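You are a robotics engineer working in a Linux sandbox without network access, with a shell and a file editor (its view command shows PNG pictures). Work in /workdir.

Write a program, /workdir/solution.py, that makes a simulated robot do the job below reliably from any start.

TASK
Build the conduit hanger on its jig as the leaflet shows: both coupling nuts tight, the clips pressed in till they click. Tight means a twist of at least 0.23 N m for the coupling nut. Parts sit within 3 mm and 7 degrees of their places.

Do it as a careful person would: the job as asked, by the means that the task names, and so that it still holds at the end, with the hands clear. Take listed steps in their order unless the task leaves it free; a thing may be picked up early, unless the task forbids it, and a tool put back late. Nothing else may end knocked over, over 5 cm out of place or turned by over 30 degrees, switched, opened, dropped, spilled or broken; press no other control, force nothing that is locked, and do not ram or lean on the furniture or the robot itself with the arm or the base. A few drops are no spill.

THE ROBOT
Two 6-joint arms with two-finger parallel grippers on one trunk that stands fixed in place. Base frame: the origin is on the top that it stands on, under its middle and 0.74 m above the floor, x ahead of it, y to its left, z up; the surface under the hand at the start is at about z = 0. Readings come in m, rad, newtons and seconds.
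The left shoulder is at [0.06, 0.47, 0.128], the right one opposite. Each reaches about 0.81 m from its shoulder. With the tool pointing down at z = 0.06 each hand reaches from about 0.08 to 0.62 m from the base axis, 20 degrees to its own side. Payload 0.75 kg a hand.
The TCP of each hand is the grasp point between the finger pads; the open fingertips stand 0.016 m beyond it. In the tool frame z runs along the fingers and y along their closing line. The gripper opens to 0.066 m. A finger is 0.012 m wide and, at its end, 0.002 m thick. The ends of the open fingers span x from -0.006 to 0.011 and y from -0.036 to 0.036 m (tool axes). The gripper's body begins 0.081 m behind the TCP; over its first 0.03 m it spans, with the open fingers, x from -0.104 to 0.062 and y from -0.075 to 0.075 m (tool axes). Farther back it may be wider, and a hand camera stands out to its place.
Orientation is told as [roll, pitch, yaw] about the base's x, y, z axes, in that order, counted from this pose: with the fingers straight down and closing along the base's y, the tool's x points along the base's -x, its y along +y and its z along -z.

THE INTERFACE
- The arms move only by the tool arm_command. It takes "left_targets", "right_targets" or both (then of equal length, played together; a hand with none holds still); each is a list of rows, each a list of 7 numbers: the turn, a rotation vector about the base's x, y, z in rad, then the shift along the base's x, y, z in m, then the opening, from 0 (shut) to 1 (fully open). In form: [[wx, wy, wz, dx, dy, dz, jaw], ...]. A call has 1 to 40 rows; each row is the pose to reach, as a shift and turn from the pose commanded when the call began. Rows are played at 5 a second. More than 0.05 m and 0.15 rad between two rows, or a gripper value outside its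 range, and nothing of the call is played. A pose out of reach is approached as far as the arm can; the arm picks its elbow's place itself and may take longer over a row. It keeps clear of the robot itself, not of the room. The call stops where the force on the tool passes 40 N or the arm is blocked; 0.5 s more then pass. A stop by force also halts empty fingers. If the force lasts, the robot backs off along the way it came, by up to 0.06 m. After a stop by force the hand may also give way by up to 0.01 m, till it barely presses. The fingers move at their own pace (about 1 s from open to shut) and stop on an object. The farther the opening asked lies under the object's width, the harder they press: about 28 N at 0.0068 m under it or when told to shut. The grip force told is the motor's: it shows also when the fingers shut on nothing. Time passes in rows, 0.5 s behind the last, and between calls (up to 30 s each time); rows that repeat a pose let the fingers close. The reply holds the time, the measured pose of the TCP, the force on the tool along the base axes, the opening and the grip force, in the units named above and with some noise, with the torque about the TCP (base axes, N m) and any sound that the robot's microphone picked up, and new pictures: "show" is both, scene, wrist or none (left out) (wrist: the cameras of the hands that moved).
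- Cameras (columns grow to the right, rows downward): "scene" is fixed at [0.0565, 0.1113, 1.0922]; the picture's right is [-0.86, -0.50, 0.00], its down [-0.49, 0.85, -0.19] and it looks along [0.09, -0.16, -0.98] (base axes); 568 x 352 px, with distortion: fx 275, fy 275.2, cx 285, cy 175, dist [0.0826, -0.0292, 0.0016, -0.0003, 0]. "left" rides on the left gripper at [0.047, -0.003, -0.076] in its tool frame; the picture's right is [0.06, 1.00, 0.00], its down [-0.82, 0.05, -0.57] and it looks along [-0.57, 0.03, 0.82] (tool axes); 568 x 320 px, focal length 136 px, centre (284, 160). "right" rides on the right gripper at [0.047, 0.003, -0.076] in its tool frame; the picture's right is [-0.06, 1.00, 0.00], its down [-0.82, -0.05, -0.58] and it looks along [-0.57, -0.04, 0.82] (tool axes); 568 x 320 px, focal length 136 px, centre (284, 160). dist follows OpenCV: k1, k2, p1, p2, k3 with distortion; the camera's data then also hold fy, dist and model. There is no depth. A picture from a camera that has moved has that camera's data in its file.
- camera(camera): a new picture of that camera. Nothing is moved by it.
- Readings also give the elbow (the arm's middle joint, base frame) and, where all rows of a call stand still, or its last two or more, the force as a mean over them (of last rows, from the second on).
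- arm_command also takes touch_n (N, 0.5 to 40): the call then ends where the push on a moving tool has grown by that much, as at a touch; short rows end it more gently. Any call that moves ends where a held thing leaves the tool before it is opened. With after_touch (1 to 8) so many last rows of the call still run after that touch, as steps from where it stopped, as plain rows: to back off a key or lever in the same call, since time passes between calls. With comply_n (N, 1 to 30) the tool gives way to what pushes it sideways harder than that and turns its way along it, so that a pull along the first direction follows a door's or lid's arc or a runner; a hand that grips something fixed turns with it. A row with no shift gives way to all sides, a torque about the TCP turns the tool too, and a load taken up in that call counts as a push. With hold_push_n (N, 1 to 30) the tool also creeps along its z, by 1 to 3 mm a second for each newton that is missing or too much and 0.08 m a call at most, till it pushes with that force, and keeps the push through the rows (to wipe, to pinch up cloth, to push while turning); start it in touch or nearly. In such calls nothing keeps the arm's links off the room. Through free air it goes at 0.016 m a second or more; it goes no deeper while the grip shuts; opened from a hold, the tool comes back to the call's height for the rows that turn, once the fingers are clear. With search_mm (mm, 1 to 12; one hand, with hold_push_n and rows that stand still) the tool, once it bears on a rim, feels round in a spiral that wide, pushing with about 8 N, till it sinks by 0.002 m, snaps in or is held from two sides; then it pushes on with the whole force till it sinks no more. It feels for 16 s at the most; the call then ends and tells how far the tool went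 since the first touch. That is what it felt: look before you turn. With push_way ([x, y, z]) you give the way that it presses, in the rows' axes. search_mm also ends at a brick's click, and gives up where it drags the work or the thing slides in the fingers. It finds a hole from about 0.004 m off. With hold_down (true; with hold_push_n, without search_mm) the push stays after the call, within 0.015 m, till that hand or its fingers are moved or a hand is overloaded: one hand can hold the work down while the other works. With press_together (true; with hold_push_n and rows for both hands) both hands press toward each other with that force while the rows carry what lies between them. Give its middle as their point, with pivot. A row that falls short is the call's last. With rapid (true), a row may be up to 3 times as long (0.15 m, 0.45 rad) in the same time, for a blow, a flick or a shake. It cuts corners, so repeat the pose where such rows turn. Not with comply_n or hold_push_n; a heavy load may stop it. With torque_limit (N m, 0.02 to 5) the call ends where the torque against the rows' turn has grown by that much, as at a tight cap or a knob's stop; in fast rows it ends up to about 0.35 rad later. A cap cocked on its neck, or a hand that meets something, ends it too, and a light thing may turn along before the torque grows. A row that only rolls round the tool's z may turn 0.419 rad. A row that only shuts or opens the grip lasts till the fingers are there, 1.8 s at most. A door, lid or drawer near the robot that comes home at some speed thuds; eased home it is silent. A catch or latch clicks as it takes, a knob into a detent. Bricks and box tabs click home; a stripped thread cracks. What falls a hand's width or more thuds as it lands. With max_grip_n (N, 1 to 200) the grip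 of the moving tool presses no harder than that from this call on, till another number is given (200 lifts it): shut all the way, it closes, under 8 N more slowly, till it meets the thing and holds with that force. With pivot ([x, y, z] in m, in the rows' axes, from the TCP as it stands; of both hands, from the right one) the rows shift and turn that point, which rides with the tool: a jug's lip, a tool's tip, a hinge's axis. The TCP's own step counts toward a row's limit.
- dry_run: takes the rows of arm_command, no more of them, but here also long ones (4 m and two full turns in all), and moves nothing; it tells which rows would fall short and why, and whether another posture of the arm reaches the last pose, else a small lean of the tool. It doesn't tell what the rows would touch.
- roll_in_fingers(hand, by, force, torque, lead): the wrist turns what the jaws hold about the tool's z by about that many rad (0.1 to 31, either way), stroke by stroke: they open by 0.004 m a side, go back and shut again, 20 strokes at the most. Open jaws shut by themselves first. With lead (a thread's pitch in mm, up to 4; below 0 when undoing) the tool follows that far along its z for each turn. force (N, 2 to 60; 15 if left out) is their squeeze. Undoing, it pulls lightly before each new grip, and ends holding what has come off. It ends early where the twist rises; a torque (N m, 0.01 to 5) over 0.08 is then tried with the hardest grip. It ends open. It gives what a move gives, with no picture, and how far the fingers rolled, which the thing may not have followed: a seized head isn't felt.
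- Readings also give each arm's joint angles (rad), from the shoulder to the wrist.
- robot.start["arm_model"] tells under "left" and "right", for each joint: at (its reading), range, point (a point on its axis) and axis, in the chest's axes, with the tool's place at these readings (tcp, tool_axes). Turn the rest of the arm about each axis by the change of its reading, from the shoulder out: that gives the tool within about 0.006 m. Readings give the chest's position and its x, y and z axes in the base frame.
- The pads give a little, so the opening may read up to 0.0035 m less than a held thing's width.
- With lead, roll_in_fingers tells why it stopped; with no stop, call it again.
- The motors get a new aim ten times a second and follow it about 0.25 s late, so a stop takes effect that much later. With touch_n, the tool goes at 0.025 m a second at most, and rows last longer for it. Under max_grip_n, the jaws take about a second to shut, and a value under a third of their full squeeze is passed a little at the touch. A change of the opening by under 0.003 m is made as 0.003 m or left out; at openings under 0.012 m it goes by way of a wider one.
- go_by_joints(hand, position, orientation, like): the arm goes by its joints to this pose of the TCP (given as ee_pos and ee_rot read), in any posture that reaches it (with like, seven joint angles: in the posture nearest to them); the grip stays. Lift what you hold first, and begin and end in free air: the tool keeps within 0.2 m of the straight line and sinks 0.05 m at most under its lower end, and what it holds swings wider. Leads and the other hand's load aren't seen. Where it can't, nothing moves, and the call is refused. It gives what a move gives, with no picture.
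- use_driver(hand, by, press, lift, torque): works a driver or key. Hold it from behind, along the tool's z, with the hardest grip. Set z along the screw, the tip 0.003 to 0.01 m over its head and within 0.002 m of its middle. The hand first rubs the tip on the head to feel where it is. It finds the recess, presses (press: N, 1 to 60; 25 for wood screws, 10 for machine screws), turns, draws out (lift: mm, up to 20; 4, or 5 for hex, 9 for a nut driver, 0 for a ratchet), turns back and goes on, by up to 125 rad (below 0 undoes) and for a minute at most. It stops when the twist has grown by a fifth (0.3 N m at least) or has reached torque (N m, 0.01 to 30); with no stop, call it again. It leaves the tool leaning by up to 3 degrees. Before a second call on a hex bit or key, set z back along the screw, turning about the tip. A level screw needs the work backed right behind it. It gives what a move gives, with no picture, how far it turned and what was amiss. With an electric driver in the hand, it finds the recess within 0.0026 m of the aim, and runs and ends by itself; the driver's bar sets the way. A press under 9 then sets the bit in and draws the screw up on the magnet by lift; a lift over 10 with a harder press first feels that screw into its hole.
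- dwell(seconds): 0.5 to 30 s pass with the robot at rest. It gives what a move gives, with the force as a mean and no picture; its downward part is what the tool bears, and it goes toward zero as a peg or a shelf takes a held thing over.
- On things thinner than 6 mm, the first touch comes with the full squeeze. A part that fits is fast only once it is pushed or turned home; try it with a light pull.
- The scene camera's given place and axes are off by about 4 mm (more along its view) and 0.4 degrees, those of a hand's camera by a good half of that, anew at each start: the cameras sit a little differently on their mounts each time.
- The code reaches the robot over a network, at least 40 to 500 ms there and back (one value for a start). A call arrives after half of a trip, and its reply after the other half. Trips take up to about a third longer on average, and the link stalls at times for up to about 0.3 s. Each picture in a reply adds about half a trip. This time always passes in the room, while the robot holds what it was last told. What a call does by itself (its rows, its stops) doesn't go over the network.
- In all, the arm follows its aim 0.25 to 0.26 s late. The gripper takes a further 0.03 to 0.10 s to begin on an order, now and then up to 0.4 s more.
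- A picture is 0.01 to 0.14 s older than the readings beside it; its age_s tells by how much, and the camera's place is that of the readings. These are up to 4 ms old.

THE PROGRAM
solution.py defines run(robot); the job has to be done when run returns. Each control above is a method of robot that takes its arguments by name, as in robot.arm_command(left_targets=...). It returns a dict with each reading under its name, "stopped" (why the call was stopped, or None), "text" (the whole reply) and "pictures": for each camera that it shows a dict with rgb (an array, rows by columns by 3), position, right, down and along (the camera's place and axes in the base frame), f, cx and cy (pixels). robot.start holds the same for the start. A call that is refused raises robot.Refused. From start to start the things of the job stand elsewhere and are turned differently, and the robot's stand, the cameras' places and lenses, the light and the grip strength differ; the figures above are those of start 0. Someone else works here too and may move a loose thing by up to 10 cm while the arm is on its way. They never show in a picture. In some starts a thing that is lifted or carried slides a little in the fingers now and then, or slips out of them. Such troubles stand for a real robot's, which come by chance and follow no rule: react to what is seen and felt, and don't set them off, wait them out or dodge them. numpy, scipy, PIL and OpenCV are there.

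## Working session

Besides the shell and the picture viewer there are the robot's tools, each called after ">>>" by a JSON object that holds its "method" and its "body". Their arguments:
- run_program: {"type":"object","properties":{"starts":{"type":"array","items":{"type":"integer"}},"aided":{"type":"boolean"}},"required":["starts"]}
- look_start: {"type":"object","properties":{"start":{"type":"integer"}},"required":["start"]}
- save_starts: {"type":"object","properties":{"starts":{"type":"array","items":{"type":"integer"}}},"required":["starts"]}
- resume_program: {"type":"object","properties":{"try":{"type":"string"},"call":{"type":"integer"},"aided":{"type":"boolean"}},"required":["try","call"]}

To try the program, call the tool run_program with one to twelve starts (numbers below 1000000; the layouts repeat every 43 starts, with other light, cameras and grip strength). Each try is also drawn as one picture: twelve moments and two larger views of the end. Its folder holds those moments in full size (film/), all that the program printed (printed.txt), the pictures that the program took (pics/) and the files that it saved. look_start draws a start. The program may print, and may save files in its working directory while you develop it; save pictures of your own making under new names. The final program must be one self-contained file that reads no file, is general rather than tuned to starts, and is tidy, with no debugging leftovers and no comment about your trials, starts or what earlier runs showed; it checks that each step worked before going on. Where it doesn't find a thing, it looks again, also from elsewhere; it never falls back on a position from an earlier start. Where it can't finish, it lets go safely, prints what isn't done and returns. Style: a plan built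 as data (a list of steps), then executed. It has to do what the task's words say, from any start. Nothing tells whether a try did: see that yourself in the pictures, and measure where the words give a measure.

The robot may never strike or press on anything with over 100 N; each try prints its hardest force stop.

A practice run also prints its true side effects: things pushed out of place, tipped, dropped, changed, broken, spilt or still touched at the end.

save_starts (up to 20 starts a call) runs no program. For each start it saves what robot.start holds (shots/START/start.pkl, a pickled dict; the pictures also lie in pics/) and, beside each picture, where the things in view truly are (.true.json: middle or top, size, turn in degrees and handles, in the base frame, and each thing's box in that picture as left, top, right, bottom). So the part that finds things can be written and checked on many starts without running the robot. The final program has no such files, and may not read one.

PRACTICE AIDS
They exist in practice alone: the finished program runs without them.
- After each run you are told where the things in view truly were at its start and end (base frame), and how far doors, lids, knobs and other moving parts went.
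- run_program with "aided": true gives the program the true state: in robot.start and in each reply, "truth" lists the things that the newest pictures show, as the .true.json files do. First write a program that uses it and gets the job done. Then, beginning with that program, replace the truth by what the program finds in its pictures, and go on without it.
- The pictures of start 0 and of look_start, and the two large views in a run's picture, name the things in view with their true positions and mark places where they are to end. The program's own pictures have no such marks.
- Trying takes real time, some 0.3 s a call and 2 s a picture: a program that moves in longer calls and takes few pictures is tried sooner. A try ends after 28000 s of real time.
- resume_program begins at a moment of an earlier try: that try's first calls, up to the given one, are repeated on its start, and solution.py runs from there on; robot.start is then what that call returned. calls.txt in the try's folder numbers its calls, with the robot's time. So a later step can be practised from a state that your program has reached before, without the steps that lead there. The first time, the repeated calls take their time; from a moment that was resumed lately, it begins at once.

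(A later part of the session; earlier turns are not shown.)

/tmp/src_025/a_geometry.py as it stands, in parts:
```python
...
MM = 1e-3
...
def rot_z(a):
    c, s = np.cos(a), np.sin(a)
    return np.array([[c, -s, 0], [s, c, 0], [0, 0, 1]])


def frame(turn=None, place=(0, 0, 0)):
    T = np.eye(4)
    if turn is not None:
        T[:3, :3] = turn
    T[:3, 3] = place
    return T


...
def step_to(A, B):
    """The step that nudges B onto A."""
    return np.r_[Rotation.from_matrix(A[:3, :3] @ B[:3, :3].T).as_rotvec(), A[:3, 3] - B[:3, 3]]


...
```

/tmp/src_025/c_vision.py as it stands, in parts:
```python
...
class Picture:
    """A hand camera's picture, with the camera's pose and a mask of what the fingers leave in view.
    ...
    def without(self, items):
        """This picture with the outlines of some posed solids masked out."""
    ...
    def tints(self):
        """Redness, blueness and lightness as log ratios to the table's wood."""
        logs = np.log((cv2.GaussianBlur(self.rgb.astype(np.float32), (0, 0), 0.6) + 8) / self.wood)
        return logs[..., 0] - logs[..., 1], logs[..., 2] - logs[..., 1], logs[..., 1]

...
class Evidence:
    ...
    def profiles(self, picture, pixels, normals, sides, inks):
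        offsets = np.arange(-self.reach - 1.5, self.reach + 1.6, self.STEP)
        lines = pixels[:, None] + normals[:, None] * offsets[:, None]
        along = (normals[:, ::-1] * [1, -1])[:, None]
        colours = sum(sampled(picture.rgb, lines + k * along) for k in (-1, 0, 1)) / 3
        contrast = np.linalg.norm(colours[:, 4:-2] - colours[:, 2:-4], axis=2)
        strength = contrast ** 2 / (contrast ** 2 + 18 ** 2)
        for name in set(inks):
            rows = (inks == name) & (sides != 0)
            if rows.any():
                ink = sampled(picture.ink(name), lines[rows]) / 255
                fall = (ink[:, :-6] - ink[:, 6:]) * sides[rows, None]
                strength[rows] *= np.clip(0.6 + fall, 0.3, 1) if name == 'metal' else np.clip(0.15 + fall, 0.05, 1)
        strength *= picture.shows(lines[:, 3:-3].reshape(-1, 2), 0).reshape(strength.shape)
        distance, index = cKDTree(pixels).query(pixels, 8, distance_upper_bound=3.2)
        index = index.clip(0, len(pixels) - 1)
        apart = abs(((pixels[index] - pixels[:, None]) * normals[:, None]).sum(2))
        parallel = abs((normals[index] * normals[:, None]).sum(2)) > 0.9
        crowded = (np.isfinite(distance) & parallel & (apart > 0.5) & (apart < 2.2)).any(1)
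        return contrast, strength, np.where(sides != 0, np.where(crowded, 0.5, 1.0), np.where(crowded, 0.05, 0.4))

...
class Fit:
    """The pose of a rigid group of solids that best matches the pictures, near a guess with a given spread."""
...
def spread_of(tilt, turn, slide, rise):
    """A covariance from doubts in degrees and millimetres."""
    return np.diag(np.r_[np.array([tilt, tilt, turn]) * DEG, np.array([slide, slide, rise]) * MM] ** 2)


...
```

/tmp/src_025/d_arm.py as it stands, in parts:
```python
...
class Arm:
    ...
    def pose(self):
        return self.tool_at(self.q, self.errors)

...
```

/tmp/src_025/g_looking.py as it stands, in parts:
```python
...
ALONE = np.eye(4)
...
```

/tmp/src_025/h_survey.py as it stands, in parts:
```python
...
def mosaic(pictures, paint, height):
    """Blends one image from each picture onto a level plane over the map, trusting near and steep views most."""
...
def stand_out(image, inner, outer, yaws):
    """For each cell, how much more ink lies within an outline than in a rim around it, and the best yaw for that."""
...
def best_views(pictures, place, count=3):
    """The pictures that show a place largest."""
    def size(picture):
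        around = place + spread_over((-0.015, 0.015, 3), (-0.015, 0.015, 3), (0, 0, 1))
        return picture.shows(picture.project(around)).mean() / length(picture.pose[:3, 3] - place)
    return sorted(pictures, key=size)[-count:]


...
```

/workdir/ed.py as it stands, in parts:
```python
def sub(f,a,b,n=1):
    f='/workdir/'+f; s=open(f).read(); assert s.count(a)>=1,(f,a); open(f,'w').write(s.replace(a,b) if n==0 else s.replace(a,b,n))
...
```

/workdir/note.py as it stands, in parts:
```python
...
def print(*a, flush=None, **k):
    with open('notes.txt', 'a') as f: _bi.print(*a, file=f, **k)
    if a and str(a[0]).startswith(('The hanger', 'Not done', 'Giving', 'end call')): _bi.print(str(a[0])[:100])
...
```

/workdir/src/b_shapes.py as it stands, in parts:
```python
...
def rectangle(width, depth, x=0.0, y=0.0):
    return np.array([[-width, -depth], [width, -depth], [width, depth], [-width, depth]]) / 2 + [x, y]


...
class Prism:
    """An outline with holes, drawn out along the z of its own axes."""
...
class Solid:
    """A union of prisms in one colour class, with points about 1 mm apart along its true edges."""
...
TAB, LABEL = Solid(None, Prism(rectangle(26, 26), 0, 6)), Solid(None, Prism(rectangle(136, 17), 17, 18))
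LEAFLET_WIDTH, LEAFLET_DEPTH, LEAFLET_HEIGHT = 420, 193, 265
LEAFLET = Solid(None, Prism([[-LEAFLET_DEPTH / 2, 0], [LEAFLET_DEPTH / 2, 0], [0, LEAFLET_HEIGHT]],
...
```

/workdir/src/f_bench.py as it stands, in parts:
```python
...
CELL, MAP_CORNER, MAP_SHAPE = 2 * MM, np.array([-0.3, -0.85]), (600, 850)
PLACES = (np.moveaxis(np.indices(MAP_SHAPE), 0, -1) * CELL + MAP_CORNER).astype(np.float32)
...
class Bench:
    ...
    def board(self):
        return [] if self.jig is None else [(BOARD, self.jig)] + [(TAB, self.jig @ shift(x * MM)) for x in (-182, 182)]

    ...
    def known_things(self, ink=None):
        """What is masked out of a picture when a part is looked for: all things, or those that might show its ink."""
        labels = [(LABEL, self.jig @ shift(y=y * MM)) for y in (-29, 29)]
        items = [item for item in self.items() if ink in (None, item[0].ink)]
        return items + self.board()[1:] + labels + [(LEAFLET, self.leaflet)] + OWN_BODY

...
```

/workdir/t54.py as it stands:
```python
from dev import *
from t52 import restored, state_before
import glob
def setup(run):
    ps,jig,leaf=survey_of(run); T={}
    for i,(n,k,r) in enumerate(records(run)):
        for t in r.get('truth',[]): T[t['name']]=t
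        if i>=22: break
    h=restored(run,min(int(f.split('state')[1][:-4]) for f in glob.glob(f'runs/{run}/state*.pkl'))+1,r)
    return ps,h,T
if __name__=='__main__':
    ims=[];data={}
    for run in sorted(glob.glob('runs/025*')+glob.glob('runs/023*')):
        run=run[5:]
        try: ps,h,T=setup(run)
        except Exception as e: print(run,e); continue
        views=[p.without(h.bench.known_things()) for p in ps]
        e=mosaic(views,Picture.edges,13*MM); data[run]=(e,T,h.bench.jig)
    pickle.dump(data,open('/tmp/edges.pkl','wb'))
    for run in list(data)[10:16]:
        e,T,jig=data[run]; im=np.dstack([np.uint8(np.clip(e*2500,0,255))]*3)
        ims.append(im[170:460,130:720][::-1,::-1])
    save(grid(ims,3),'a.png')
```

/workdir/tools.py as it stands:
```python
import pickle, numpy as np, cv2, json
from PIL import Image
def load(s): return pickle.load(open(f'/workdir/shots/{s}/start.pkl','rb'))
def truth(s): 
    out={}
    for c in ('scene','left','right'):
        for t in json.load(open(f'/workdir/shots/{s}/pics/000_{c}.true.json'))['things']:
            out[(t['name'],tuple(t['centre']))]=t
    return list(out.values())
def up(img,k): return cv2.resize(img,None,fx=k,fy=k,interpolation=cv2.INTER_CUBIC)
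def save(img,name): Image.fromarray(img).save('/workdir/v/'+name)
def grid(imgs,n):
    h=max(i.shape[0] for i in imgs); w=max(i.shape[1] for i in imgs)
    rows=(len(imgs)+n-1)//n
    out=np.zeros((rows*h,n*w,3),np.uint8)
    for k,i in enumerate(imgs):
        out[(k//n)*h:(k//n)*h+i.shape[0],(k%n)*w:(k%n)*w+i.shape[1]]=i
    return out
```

View /workdir/v/a.png

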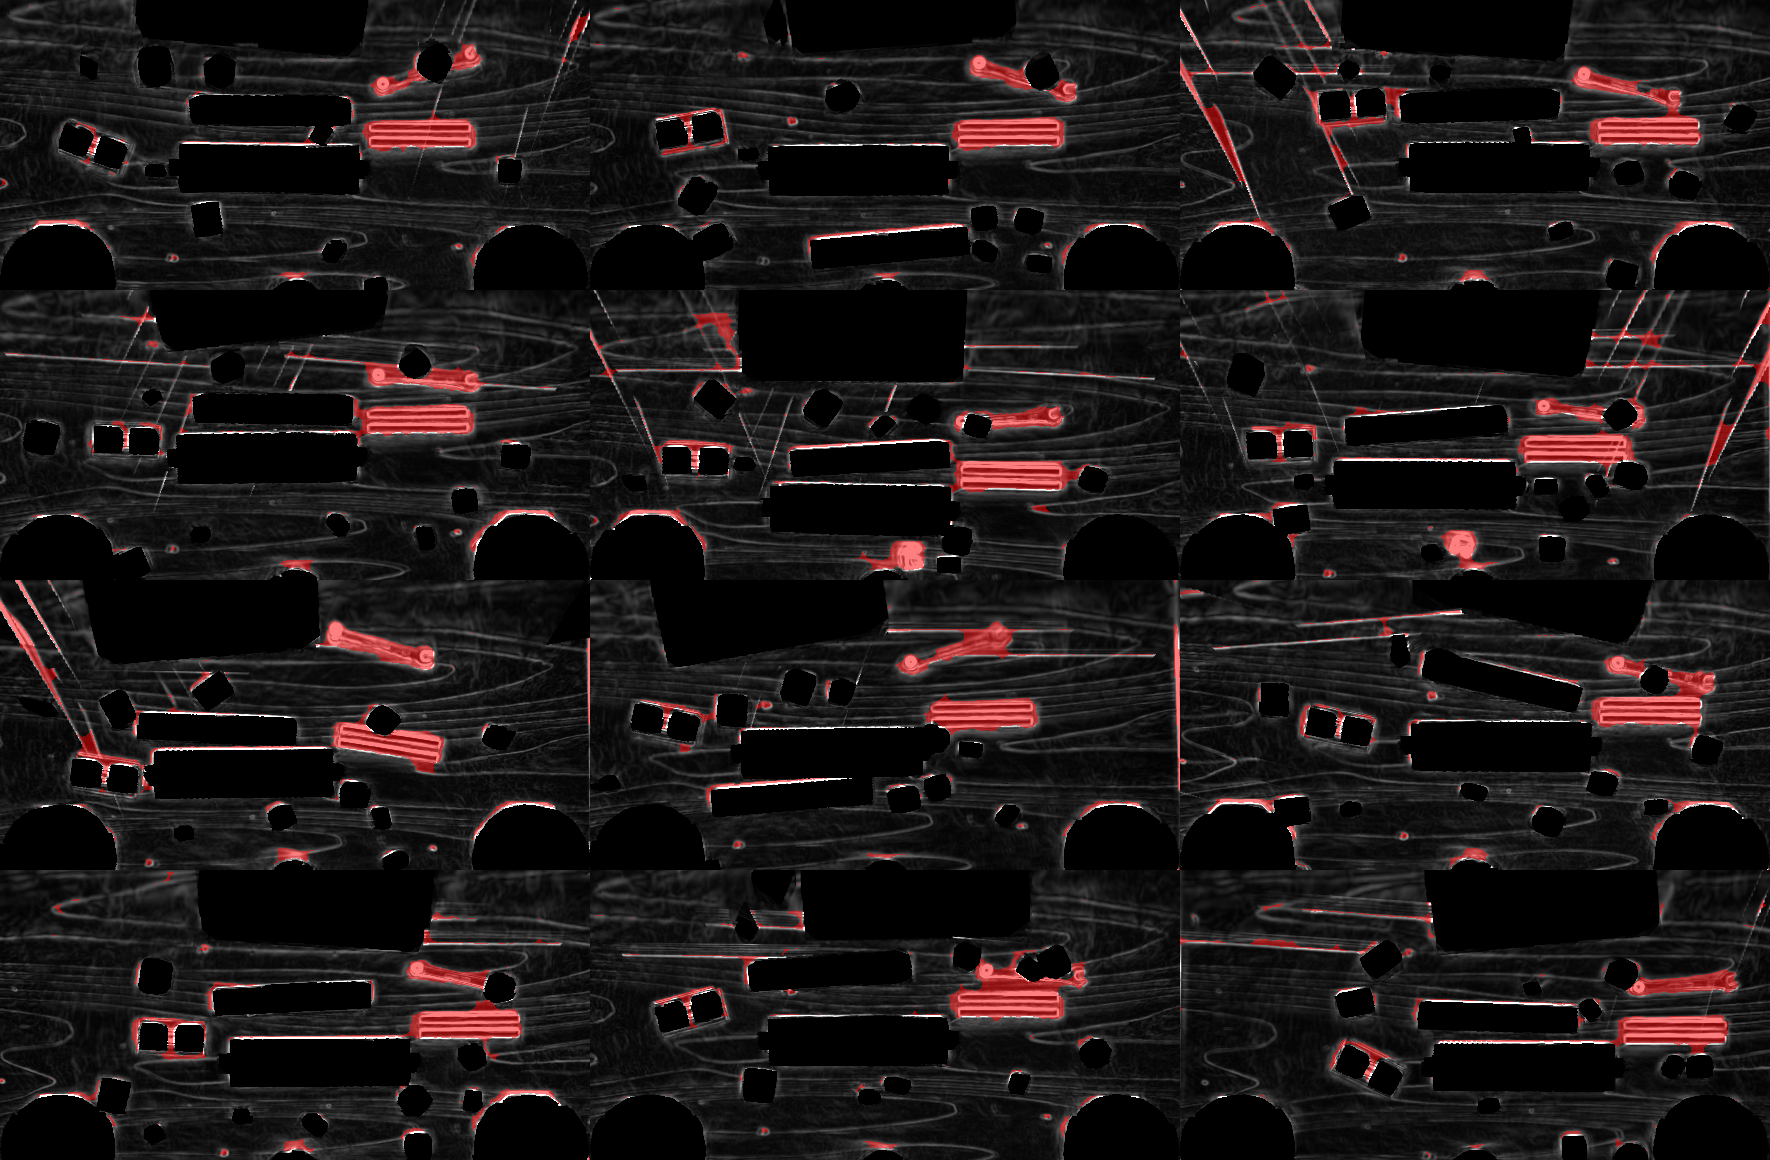

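```bash
cd /workdir && python - <<'E'
from ed import *
sub('src/c_vision.py',"for name in set(inks):","for name in set(inks) - {None}:")
sub('src/b_shapes.py',"LEAFLET_WIDTH, LEAFLET_DEPTH","HOLDER = Solid(None, *[Prism(rectangle(200, 15, 0, y), 0, 15) for y in (-14.5, 14.5)])\nLEAFLET_WIDTH, LEAFLET_DEPTH")
E
cat > t57.py <<'E'
from dev import *
from t54 import setup
import glob,time
ims=[]
for run in sorted(glob.glob('runs/025*')+glob.glob('runs/023*')):
    run=run[5:]
    try: ps,h,T=setup(run)
    except Exception as e: continue
    t0=time.time()
    vs=[p.without(h.bench.known_things()+h.bench.board()) for p in ps]
    for p in vs: p.free=cv2.erode(p.free.astype(np.uint8),np.ones((5,5),np.uint8))>0
    e=mosaic(vs,Picture.edges,13*MM)
    merit,turn=stand_out(np.minimum(e,0.1),rectangle(204,48),rectangle(224,68),np.radians(np.arange(0,180,2)))
    merit[(abs(PLACES-[0.32,0])>[0.3,0.55]).any(2)]=0
    best=np.unravel_index(merit.argmax(),MAP_SHAPE); pose=frame(rot_z(turn[best]),[*PLACES[best],0]); m=merit[best]
    merit[np.linalg.norm(PLACES-PLACES[best],axis=2)<.08]=0
    fit=Fit(best_views(vs,pose[:3,3]),[(HOLDER,ALONE)],pose,spread_of(0.1,2,4,0.5))
    t=T['clip holder']
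    print(run,'%.3f second %.3f'%(m,merit.max()),'sup %.2f'%fit.support,step_to(fit.pose,pose)[2:5]*1e3,'true',(fit.pose[:2,3]-t['centre'][:2])*1e3,'%.1fs'%(time.time()-t0))
E
python t57.py
```

```text
023_start44 0.028 second 0.020 sup 0.33 [-8.6 -1.4 1.2] true [11 -2.8] 1.7s
023_start45 0.027 second 0.023 sup 0.27 [-30 0.0 5.5] true [-6.0 -8.5] 1.8s
023_start47 0.029 second 0.020 sup 0.20 [-2.6 1.6 9.7] true [12 -2.3] 1.6s
023_start49 0.035 second 0.024 sup 0.59 [-2.7 -14 -0.2] true [-6.0 -28] 1.5s
023_start50 0.028 second 0.019 sup 0.46 [-14 -0.5 2.3] true [-18 -7.7] 1.6s
023_start52 0.032 second 0.024 sup 0.33 [10 -0.2 1.8] true [12 1.8] 1.5s
023_start53 0.028 second 0.023 sup 0.31 [21 5.2 0.1] true [19 2.1] 1.4s
023_start54 0.029 second 0.023 sup 0.44 [4.2 -1.3 0.8] true [21 0.8] 1.5s
023_start55 0.034 second 0.022 sup 0.44 [7.8 -0.6 1.9] true [17 3.9] 1.4s
023_start56 0.029 second 0.020 sup 0.45 [-4.9 -15 -5.5] true [-1.4 -7.5] 1.3s
025_start49 0.036 second 0.023 sup 0.35 [-2.7 0.3 3.1] true [8.3 1.1] 1.4s
025_start57 0.026 second 0.019 sup 0.32 [-9.4 -0.3 6.2] true [-16 -9.8] 1.9s
025_start58 0.028 second 0.021 sup 0.31 [4.2 -1.6 1.1] true [14 1.1] 1.5s
025_start59 0.028 second 0.026 sup 0.51 [0.7 -1.7 -0.7] true [4.3 1.3] 1.4s
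025_start60 0.028 second 0.026 sup 0.24 [-36 -6.6 2.3] true [83 -7.7] 1.3s
025_start61 0.038 second 0.026 sup 0.62 [15 -13 8.5] true [-6.9 2.5] 1.3s
025_start62 0.031 second 0.024 sup 0.62 [-4.3 -15 3.4] true [-2.8 1.4] 1.4s
025_start63 0.035 second 0.027 sup 0.23 [-20 -11 -2.8] true [183 21] 1.4s
025_start64 0.028 second 0.024 sup 0.22 [7.1 1.8 0.3] true [16 4.3] 1.4s
025_start65 0.027 second 0.021 sup 0.65 [-6.1 -15 -0.9] true [5.3 -2.9] 1.3s
025_start66 0.033 second 0.027 sup 0.37 [6.1 0.4 -4.4] true [20 -4.4] 1.4s
025_start67 0.027 second 0.020 sup 0.52 [2.9 -2.2 0.9] true [-2.2 0.9] 1.5s
```

```bash
cd /workdir && cat > t57.py <<'E'
from dev import *
from t54 import setup
import glob,time
ims=[]
for run in sorted(glob.glob('runs/025*')+glob.glob('runs/023*')):
    run=run[5:]
    try: ps,h,T=setup(run)
    except Exception as e: continue
    t0=time.time()
    vs=[p.without(h.bench.known_things()+h.bench.board()) for p in ps]
    e=mosaic(vs,lambda p:p.tints()[2].clip(-0.3,0.2),15*MM)
    rails=np.vstack([rectangle(200,13,0,-14.5)[[3,0,1,2,3]],rectangle(200,13,0,14.5)[[0,1,2,3,0]]])
    merit,turn=stand_out(e,rails,rectangle(212,56),np.radians(np.arange(0,180,1.5)))
    merit[(abs(PLACES-[0.32,0])>[0.3,0.55]).any(2)]=0
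    best=np.unravel_index(merit.argmax(),MAP_SHAPE); pose=frame(rot_z(turn[best]),[*PLACES[best],0]); m=merit[best]
    merit[np.linalg.norm(PLACES-PLACES[best],axis=2)<.06]=0
    fit=Fit(best_views(vs,pose[:3,3]),[(HOLDER,ALONE)],pose,spread_of(0.1,1,2,0.5))
    t=T['clip holder']
    print(run,'%.3f second %.3f'%(m,merit.max()),'sup %.2f'%fit.support,step_to(fit.pose,pose)[2:5]*1e3,'true',(fit.pose[:2,3]-t['centre'][:2])*1e3,'%.1fs'%(time.time()-t0))
E
python t57.py
```

```text
023_start44 0.239 second 0.167 sup 0.44 [-11 -0.3 1.1] true [-4.3 -2.9] 1.9s
023_start45 0.266 second 0.171 sup 0.48 [-22 1.3 0.7] true [9.3 2.7] 1.7s
023_start47 0.255 second 0.175 sup 0.38 [-3.0 -0.9 0.3] true [-4.9 -1.7] 1.6s
023_start49 0.249 second 0.188 sup 0.67 [-2.6 0.1 0.8] true [-5.9 -3.2] 2.0s
023_start50 0.249 second 0.165 sup 0.55 [12 -0.2 0.7] true [-4.2 -7.3] 2.0s
023_start52 0.266 second 0.182 sup 0.67 [8.2 -0.5 -0.4] true [-2.5 1.6] 1.8s
023_start53 0.294 second 0.197 sup 0.64 [2.4 0.1 0.0] true [-1.9 -2.0] 1.8s
023_start54 0.297 second 0.199 sup 0.61 [5.0 -0.1 0.8] true [5.9 0.8] 1.8s
023_start55 0.275 second 0.189 sup 0.65 [8.0 0.7 -0.0] true [2.7 2.0] 1.9s
023_start56 0.265 second 0.184 sup 0.57 [-6.1 1.0 0.9] true [-1.0 -1.1] 2.4s
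025_start49 0.277 second 0.192 sup 0.63 [-3.2 -0.6 -1.1] true [-6.6 -1.1] 2.3s
025_start57 0.252 second 0.164 sup 0.47 [-8.5 0.8 0.9] true [-1.2 -1.1] 2.4s
025_start58 0.258 second 0.167 sup 0.50 [5.6 -0.5 -0.7] true [-0.5 1.3] 2.2s
025_start59 0.277 second 0.190 sup 0.51 [0.5 0.2 -0.7] true [4.2 1.3] 1.7s
025_start60 0.242 second 0.153 sup 0.51 [-0.2 -0.8 -0.5] true [5.2 3.5] 1.9s
025_start61 0.314 second 0.231 sup 0.67 [6.3 1.0 -0.2] true [-7.0 -4.2] 1.7s
025_start62 0.285 second 0.216 sup 0.66 [-4.7 -0.9 -0.3] true [-2.9 -2.3] 1.7s
025_start63 0.267 second 0.182 sup 0.56 [-1.5 0.1 0.0] true [2.1 -2.0] 1.7s
025_start64 0.225 second 0.157 sup 0.41 [9.3 1.8 0.8] true [-0.2 4.8] 1.8s
025_start65 0.279 second 0.199 sup 0.64 [-6.3 -0.7 -0.9] true [5.3 -2.9] 1.9s
025_start66 0.288 second 0.199 sup 0.58 [5.8 -0.4 -0.8] true [5.6 1.2] 1.8s
025_start67 0.228 second 0.147 sup 0.53 [2.4 -0.2 -1.1] true [-2.2 0.9] 1.8s
```

```bash
cd /workdir && for x in 60:11 67:12 64:12 49:12; do s=${x%:*}; k=${x#*:}; echo "#### $s"; awk -v k="== step $k " 'index($0,k)==1{f=1;print;next} /^== step/{f=0} f' runs/025_start$s/notes.txt | grep -v -E "study|left 0|truth|^$" | sed -E 's/  held ([0-9.]+) [0-9.]+ [0-9.]+ (#[0-9]) [0-9]+/H\1\2/; s/ (h[0-9.]+ )*(h[0-9.]+)/ \2/' | cut -c1-150 | awk '/take.*final/{c++} c>=1' | head -26; done
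```

```text
#### 60
 take right pitch 0 w 22 final 0.58 130 [-3.0 0.3 2.3 -0.1] short [-0.6 -0.9 0.6] push 2 gap 21.4 N 29
H0.57#0 [4.5 -5.1 0.4 -0.4 0.2 -1.2] seat 0.60 154 [-5.4 0.0 -0.3 1.0]
H0.52#0 [7.2 -3.2 -0.5 -0.3 0.3 -1.1] seat 0.57 151 [-8.8 -0.3 0.0 1.4]
h1.7 h0.6 lower 4.3 aimed 2.2 push -0>6 [-5.2 0.3 0.1]
H0.56#0 [7.5 -4.1 -1.4 -0.3 0.3 -1.2] seat 0.56 146 [-8.5 -0.5 -0.4 1.3]
h1.1 h0.5 lower 5.4 aimed 1.7 push 2>11 [-0.7 0.8 1.0]
H0.57#0 [7.6 -3.5 -0.8 -0.3 0.3 -1.2] seat 0.60 142 [-9.2 -0.6 -0.0 1.2]
h1.7 h0.6 lower 4.7 aimed 2.1 push 1>12 [-2.2 0.5 0.9]
H0.57#0 [7.1 -4.8 -0.0 -0.3 0.3 -1.3] seat 0.60 144 [-9.9 -0.7 0.0 1.4]
h0.6 lower 5.6 aimed 3.2 push 1>12 [2.4 1.2 0.5]
H0.59#0 [7.9 -4.1 0.0 -0.3 0.3 -1.2] seat 0.62 147 [-11 -0.5 -0.5 1.5]
h0.7 h0.7 lower 4.7 aimed -0.7 push 0>11 [3.4 0.7 1.0]
H0.58#0 [6.4 -4.9 0.3 -0.3 0.3 -1.3] seat 0.59 134 [-10 -0.6 0.7 1.2]
h1.1 h1.0 lower 5.4 aimed 3.5 push 1>12 [2.3 0.8 0.7]
H0.57#0 [7.5 -3.2 -0.9 -0.3 0.3 -1.2] seat 0.64 158 [-11 -0.3 -0.8 1.8]
h0.6 h0.2 lower 4.7 aimed -3.4 push 1>12 [-2.7 0.9 0.4]
H0.58#0 [7.3 -3.6 -0.2 -0.2 0.3 -1.3] seat 0.63 140 [-11 -0.6 0.8 1.3]
h0.7 h0.6 lower 5.1 aimed 1.4 push 0>11 [-1.6 1.8 0.7]
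H0.56#0 [7.0 -3.0 -1.2 -0.3 0.3 -1.2] seat 0.61 154 [-11 -0.3 -0.5 1.6]
h1.3 h0.7 lower 5.1 aimed 0.3 push 1>14 [7.6 -0.3 0.6]
H0.57#0 [6.4 -3.3 -0.2 -0.2 0.3 -1.3] seat 0.63 145 [-10 -0.3 0.1 1.5]
h2.2 h0.7 lower 5.1 aimed -0.2 push 2>14 [-0.8 0.6 0.2]
Trouble with the large clip at +25 mm: the large clip would not go in.
== step 11 large clip call 625 t 1372 cpu 104
H0.69#0 [4.9 -2.4 -0.5 -0.2 0.3 -1.1] h0.3 lower 0.5 aimed -4.5 push 2>12 [0.0 1.7 1.5]
 take left pitch -0 w 22 final 0.51 128 [6.7 0.0 1.4 -0.4] a2.0 a2.9 short [-0.1 0.1 1.3] push 2 gap 21.5 N 29
#### 67
 take right pitch 0 w 22 final 0.63 128 [-4.6 0.9 -0.6 -0.0] short [-0.5 -0.1 0.3] push 2 gap 21.6 N 33
H0.61#0 [1.5 13 -2.2 1.1 0.1 -1.4] seat 0.65 146 [-1.4 -0.3 0.1 0.1]
H0.54#0 [1.1 16 -1.1 1.1 0.2 -1.5] seat 0.65 117 [-3.4 -0.3 -0.6 0.5]
h0.5 h0.3 lower 6.1 aimed 4.0 push 2>8 [4.2 0.3 0.4]
H0.53#0 [2.0 16 -1.3 1.2 0.2 -1.5] seat 0.66 109 [-3.1 -0.1 -0.4 0.5]
h0.3 lower 6.7 aimed 4.1 push 2>12 [0.9 0.0 0.2]
H0.54#0 [2.7 16 -3.6 1.2 0.1 -1.5] seat 0.67 110 [-4.2 -0.3 -0.4 0.7]
h0.3 lower 6.1 aimed 3.9 push 1>10 [-5.2 0.7 0.3]
H0.56#0 [3.0 15 -0.7 1.1 0.1 -1.5] seat 0.66 109 [-3.5 -0.5 -0.4 0.8]
h0.7 h0.6 lower 6.5 aimed 2.6 push 1>16 [-0.8 0.6 0.4]
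H0.50#0 [1.1 16 -0.3 1.1 0.2 -1.5] seat 0.65 106 [-3.5 -0.4 -0.4 0.9]
h1.0 h0.7 lower 6.3 aimed 3.5 push 2>10 [0.9 0.8 0.9]
H0.56#0 [1.8 16 -1.1 1.2 0.2 -1.5] seat 0.69 111 [-3.7 -0.3 -0.4 0.7]
h0.4 lower 7.1 aimed 3.1 push 2>13 [-4.5 0.3 0.5]
H0.51#0 [0.9 17 -2.2 1.2 0.2 -1.6] seat 0.66 105 [-3.7 -0.2 -0.2 0.6]
h0.4 lower 7.0 aimed 2.8 push 2>13 [2.5 0.5 -0.4]
H0.56#0 [1.7 12 -1.5 1.0 0.1 -1.5] seat 0.64 104 [-4.5 -0.5 -0.3 0.9]
h0.5 lower 6.2 aimed 1.0 push 2>15 [4.5 1.0 0.6]
H0.55#0 [1.3 15 -0.5 1.2 0.2 -1.6] seat 0.64 107 [-4.5 -0.1 -0.2 0.6]
h0.2 lower 7.8 aimed 3.5 push 2>15 [-5.0 0.7 -0.3]
H0.55#0 [2.0 14 -2.0 1.1 0.2 -1.5] seat 0.64 113 [-3.1 -0.1 -0.1 0.6]
h0.4 lower 6.5 aimed 3.1 push 2>14 [1.0 0.7 0.3]
Trouble with the small clip at +75 mm: the small clip would not go in.
== step 12 small clip call 643 t 1666 cpu 117
H0.46#0 [0.8 13 -0.2 1.0 0.2 -1.2] h0.5 lower 1.5 aimed 0.4 push 1>8 [0.7 -0.1 -0.4]
 take right pitch 0 w 22 final 0.67 128 [1.8 0.3 -0.1 -0.0] short [0.1 -0.7 -0.1] push 2 gap 21.6 N 33
#### 64
 take right pitch -0 w 22 final 0.54 124 [-3.2 0.8 -0.1 0.0] short [-0.4 -0.2 -0.4] push 3 gap 21.4 N 33
H0.44#0 [-3.3 21 -2.6 1.6 -0.2 -1.5] seat 0.55 145 [-3.1 -0.1 0.1 1.1]
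H0.34#0 [-5.1 22 0.5 1.7 -0.2 -1.8] seat 0.55 106 [-3.9 -0.2 0.5 1.3]
h0.9 h0.3 lower 6.0 aimed 3.0 push 2>13 [-1.8 0.4 0.0]
H0.33#0 [-4.2 22 -0.4 1.7 -0.2 -1.8] seat 0.57 104 [-4.8 -0.3 0.2 1.6]
h0.9 h0.2 lower 5.7 aimed 0.6 push 1>9 [-1.9 0.7 -0.3]
H0.34#0 [-4.8 21 0.3 1.7 -0.2 -1.8] seat 0.58 105 [-5.0 -0.1 0.3 1.5]
h0.3 lower 5.6 aimed 4.9 push 2>12 [0.8 0.1 0.3]
H0.34#0 [-4.1 21 -0.0 1.7 -0.1 -1.9] seat 0.57 107 [-4.6 0.0 0.6 1.7]
h1.4 h0.8 lower 7.3 aimed 5.8 push 2>10 [-5.8 0.9 0.5]
H0.36#0 [-2.8 20 -1.2 1.6 -0.2 -1.8] seat 0.60 100 [-4.4 -0.2 0.3 1.8]
h0.5 lower 6.0 aimed 3.9 push 2>11 [-1.5 1.0 0.5]
H0.39#0 [-3.3 18 0.3 1.5 -0.2 -1.7] seat 0.59 103 [-4.4 -0.1 0.2 2.0]
h0.8 h0.4 lower 5.7 aimed 3.6 push 1>12 [7.2 -0.8 0.9]
H0.42#0 [-2.5 16 -0.6 1.5 -0.2 -1.7] seat 0.62 103 [-5.7 -0.2 -0.0 1.8]
h1.9 h0.6 lower 5.7 aimed 2.1 push 2>14 [-3.6 0.6 -0.5]
H0.41#0 [-3.0 12 -0.5 1.3 -0.2 -1.6] seat 0.59 102 [-4.9 -0.1 0.2 1.8]
h0.7 h1.0 lower 6.3 aimed 2.8 push 2>13 [-1.4 0.6 0.9]
H0.36#0 [-4.8 25 0.5 1.7 -0.2 -1.8] seat 0.58 108 [-5.8 -0.1 0.5 2.0]
h1.2 h0.8 lower 7.5 aimed 1.3 push 1>14 [-2.7 0.3 0.7]
H0.33#0 [-3.8 22 -1.4 1.7 -0.3 -2.0] seat 0.58 101 [-6.2 -0.2 0.4 2.0]
h1.0 h0.7 lower 0.7 aimed -5.3 push 2>13 [-4.8 1.5 -0.8]
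14 15 16 {#693 heard: snap} 13 click
The hanger is built.
end call 699 t 1657 cpu 117 MB 195
#### 49
 take right pitch -0 w 22 final 0.50 126 [-11 -0.3 0.1 -0.5] a1.7 short [0.2 0.0 -1.6] push 2 gap 21.3 N 33
H0.47#0 [4.5 14 -6.6 0.5 0.1 3.0] seat 0.55 155 [-0.9 -1.1 0.1 0.9]
H0.35#0 [4.7 12 -4.8 0.8 0.2 2.1] seat 0.54 113 [-0.7 -1.3 0.1 1.5]
h1.5 h0.8 lower 6.6 aimed 4.8 push 2>9 [-0.3 -0.2 -0.4]
H0.36#0 [4.0 8.3 -4.1 0.6 0.2 2.2] seat 0.56 119 [-0.7 -1.1 -0.3 1.7]
h0.2 lower 6.7 aimed 3.9 push 2>11 [0.5 0.7 0.1]
H0.36#0 [4.4 11 -3.8 0.8 0.2 2.2] seat 0.58 110 [-1.1 -1.2 -0.3 1.8]
h1.1 h0.3 lower 5.7 aimed 1.8 push 1>13 [0.8 0.5 0.3]
H0.34#0 [4.2 -9.5 -7.7 0.5 0.1 2.2] seat 0.59 110 [-1.7 -1.3 -0.2 1.9]
h0.6 h0.7 lower 6.4 aimed 2.5 push 2>13 [-4.9 0.3 -0.2]
H0.34#0 [2.7 -12 -7.9 0.5 0.1 2.1] seat 0.63 121 [-2.3 -1.0 -0.1 1.9]
h0.5 lower 5.3 aimed 3.0 push 2>11 [2.2 0.8 -0.3]
H0.46#0 [1.9 -47 -3.2 -0.3 0.1 2.7] seat 0.62 108 [-2.2 -1.3 -0.7 2.2]
h1.9 h0.1 lower 5.0 aimed 0.8 push 2>17 [2.3 -0.6 0.4]
H0.40#0 [1.8 -31 -3.7 0.4 0.1 2.3] seat 0.62 115 [-1.8 -1.2 -0.4 2.2]
h0.5 lower 2.0 aimed -1.5 push 3>14 [-3.8 0.9 -2.7]
18 13 16 {#688 heard: snap} 23 click
The hanger is built.
end call 694 t 1810 cpu 128 MB 196
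```

```bash
cd /workdir && sed -n 730,745p runs/015_start0/solution.py | cut -c1-260; sed -n 75,82p runs/010_start0/solution.py | cut -c1-260; python - <<'E'
import pickle
b=pickle.load(open('/workdir/runs/015_start86/boundary.pkl','rb')); print(len(b)); 
for x in b[:4]: print([str(y)[:500] for y in x if isinstance(y,(str,dict))])
E
grep -h -i -m2 "dry\|would" runs/0*/printed.txt | grep -v "would not go" | sort | uniq | head -5 | cut -c1-500
```

```text
        Ts = [frame(T[:3, :3], c + [r * np.cos(b), r * np.sin(b), z]) for r in np.linspace(r0, r1, 36)]
        qs = joints_for(np.array(Ts), a.side); good = (-qs[:, 0] * s < 1.33) & (-qs[:, 0] * s > -1.13) & (abs(qs[:, 5]) < 2.95) & (qs[:, 4] > .3) & (qs[:, 4] < 2.15) & (abs(qs[:, 3]) < 2.5)
        n = 36 if good.all() else good.argmin()
        if n < 10: continue
        lead = [forward(a.aim + (qs[0] - a.aim) * t, a.side) for t in (.25, .5, .75, .9)]
        try: r = robot.r.dry_run(**{a.side + '_targets': [[*step_to(P, home), 1 if len(out) % 2 else .5] for P in lead + Ts[:n]]})
        except robot.Refused as e: continue
        out.append((a.side, Ts[:n], 1 if len(out) % 2 else .5, r['text']))
    pickle.dump(out, open('boundary.pkl', 'wb'))
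def clearance(a):
    for opening in (0.03,):
        a.opening = opening
        for pitch in (0, -35, -45, -50, -55, -60, -70, 35, 40, 45, 50, 55, 60, 70):
            T = tool_pose([.46, .40, .09], (-90 if pitch <= 0 else 90) * DEG, pitch * DEG)
            if pitch == 35: go(a, tool_pose([.42, .42, .15], -90 * DEG), rest=0); go(a, tool_pose([.42, .42, .15], 90 * DEG), rest=0)
            go(a, T); low = T.copy(); low[2, 3] = 0.004
                if a.ok(T): break
            Ts=a.path(ik(T,h)); Ts=Ts[::-1][::3][::-1]
            try: r=robot.dry_run(**{h+'_targets':[list(np.roll(dpose(t,a.aim),3))+[1] for t in Ts]}); tx=r['text']
            except robot.Refused as e: tx='REF '+str(e)
            if it<4 and h=='left': print(len(Ts),tx, r.keys())
            out.append((h,Ts,tx))
        sync(h,tool([0.3,-SG[h]*0.5,0.25]))
    pickle.dump(out,open('log.pkl','wb'))
900
['left', 'every row is in reach']
['left', "left hand would fall short: row 25, 26, 27, 28, 29, 30, 31, 32, 33, 34, 35, 36, 37, 38, 39, 40 (row 25: the arm would meet the robot's body; short by 0.007 m and 0.0 rad; no clear posture reaches the last pose from here)"]
['left', "left hand would fall short: row 31, 32, 33, 34, 35, 36, 37, 38, 39, 40 (row 31: the arm would meet the robot's body; short by 0.004 m and 0.0 rad; no clear posture reaches the last pose from here)"]
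['left', 'every row is in reach']
10 left hand would fall short: row 9, 10 (row 9: the arm would meet the robot's body; short by 0.025 m and 3.892 rad; no clear posture reaches the last pose from here; it does with the tool turned by [-0.14, 0.122, 0.192] rad about the base axes) dict_keys(['stopped', 'text', 'left hand would fall short', 'truth', 'pictures'])
5 left hand would fall short: row 5 (row 5: the arm would meet the robot's body; short by 0.008 m and 0.087 rad; no clear posture reaches the last pose from here; it does with the tool turned by [-0.262, 0.017, 0.0] rad about the base axes) dict_keys(['stopped', 'text', 'left hand would fall short', 'truth', 'pictures'])
8 left hand would fall short: row 8 (row 8: joint 6 at its end (1 is at the shoulder); short by 0.007 m and 1.292 rad; another posture of the arm reaches the last pose) dict_keys(['stopped', 'text', 'left hand would fall short', 'truth', 'pictures'])
big None ["right hand out of reach, approached as far as the arm can: row 3 (row 3: the arm would meet the robot's body; short by 0.007 m and 0.0 rad)"]
big None ["right hand out of reach, approached as far as the arm can: row 3 (row 3: the arm would meet the robot's body; short by 0.01 m and 0.0 rad)"]
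```

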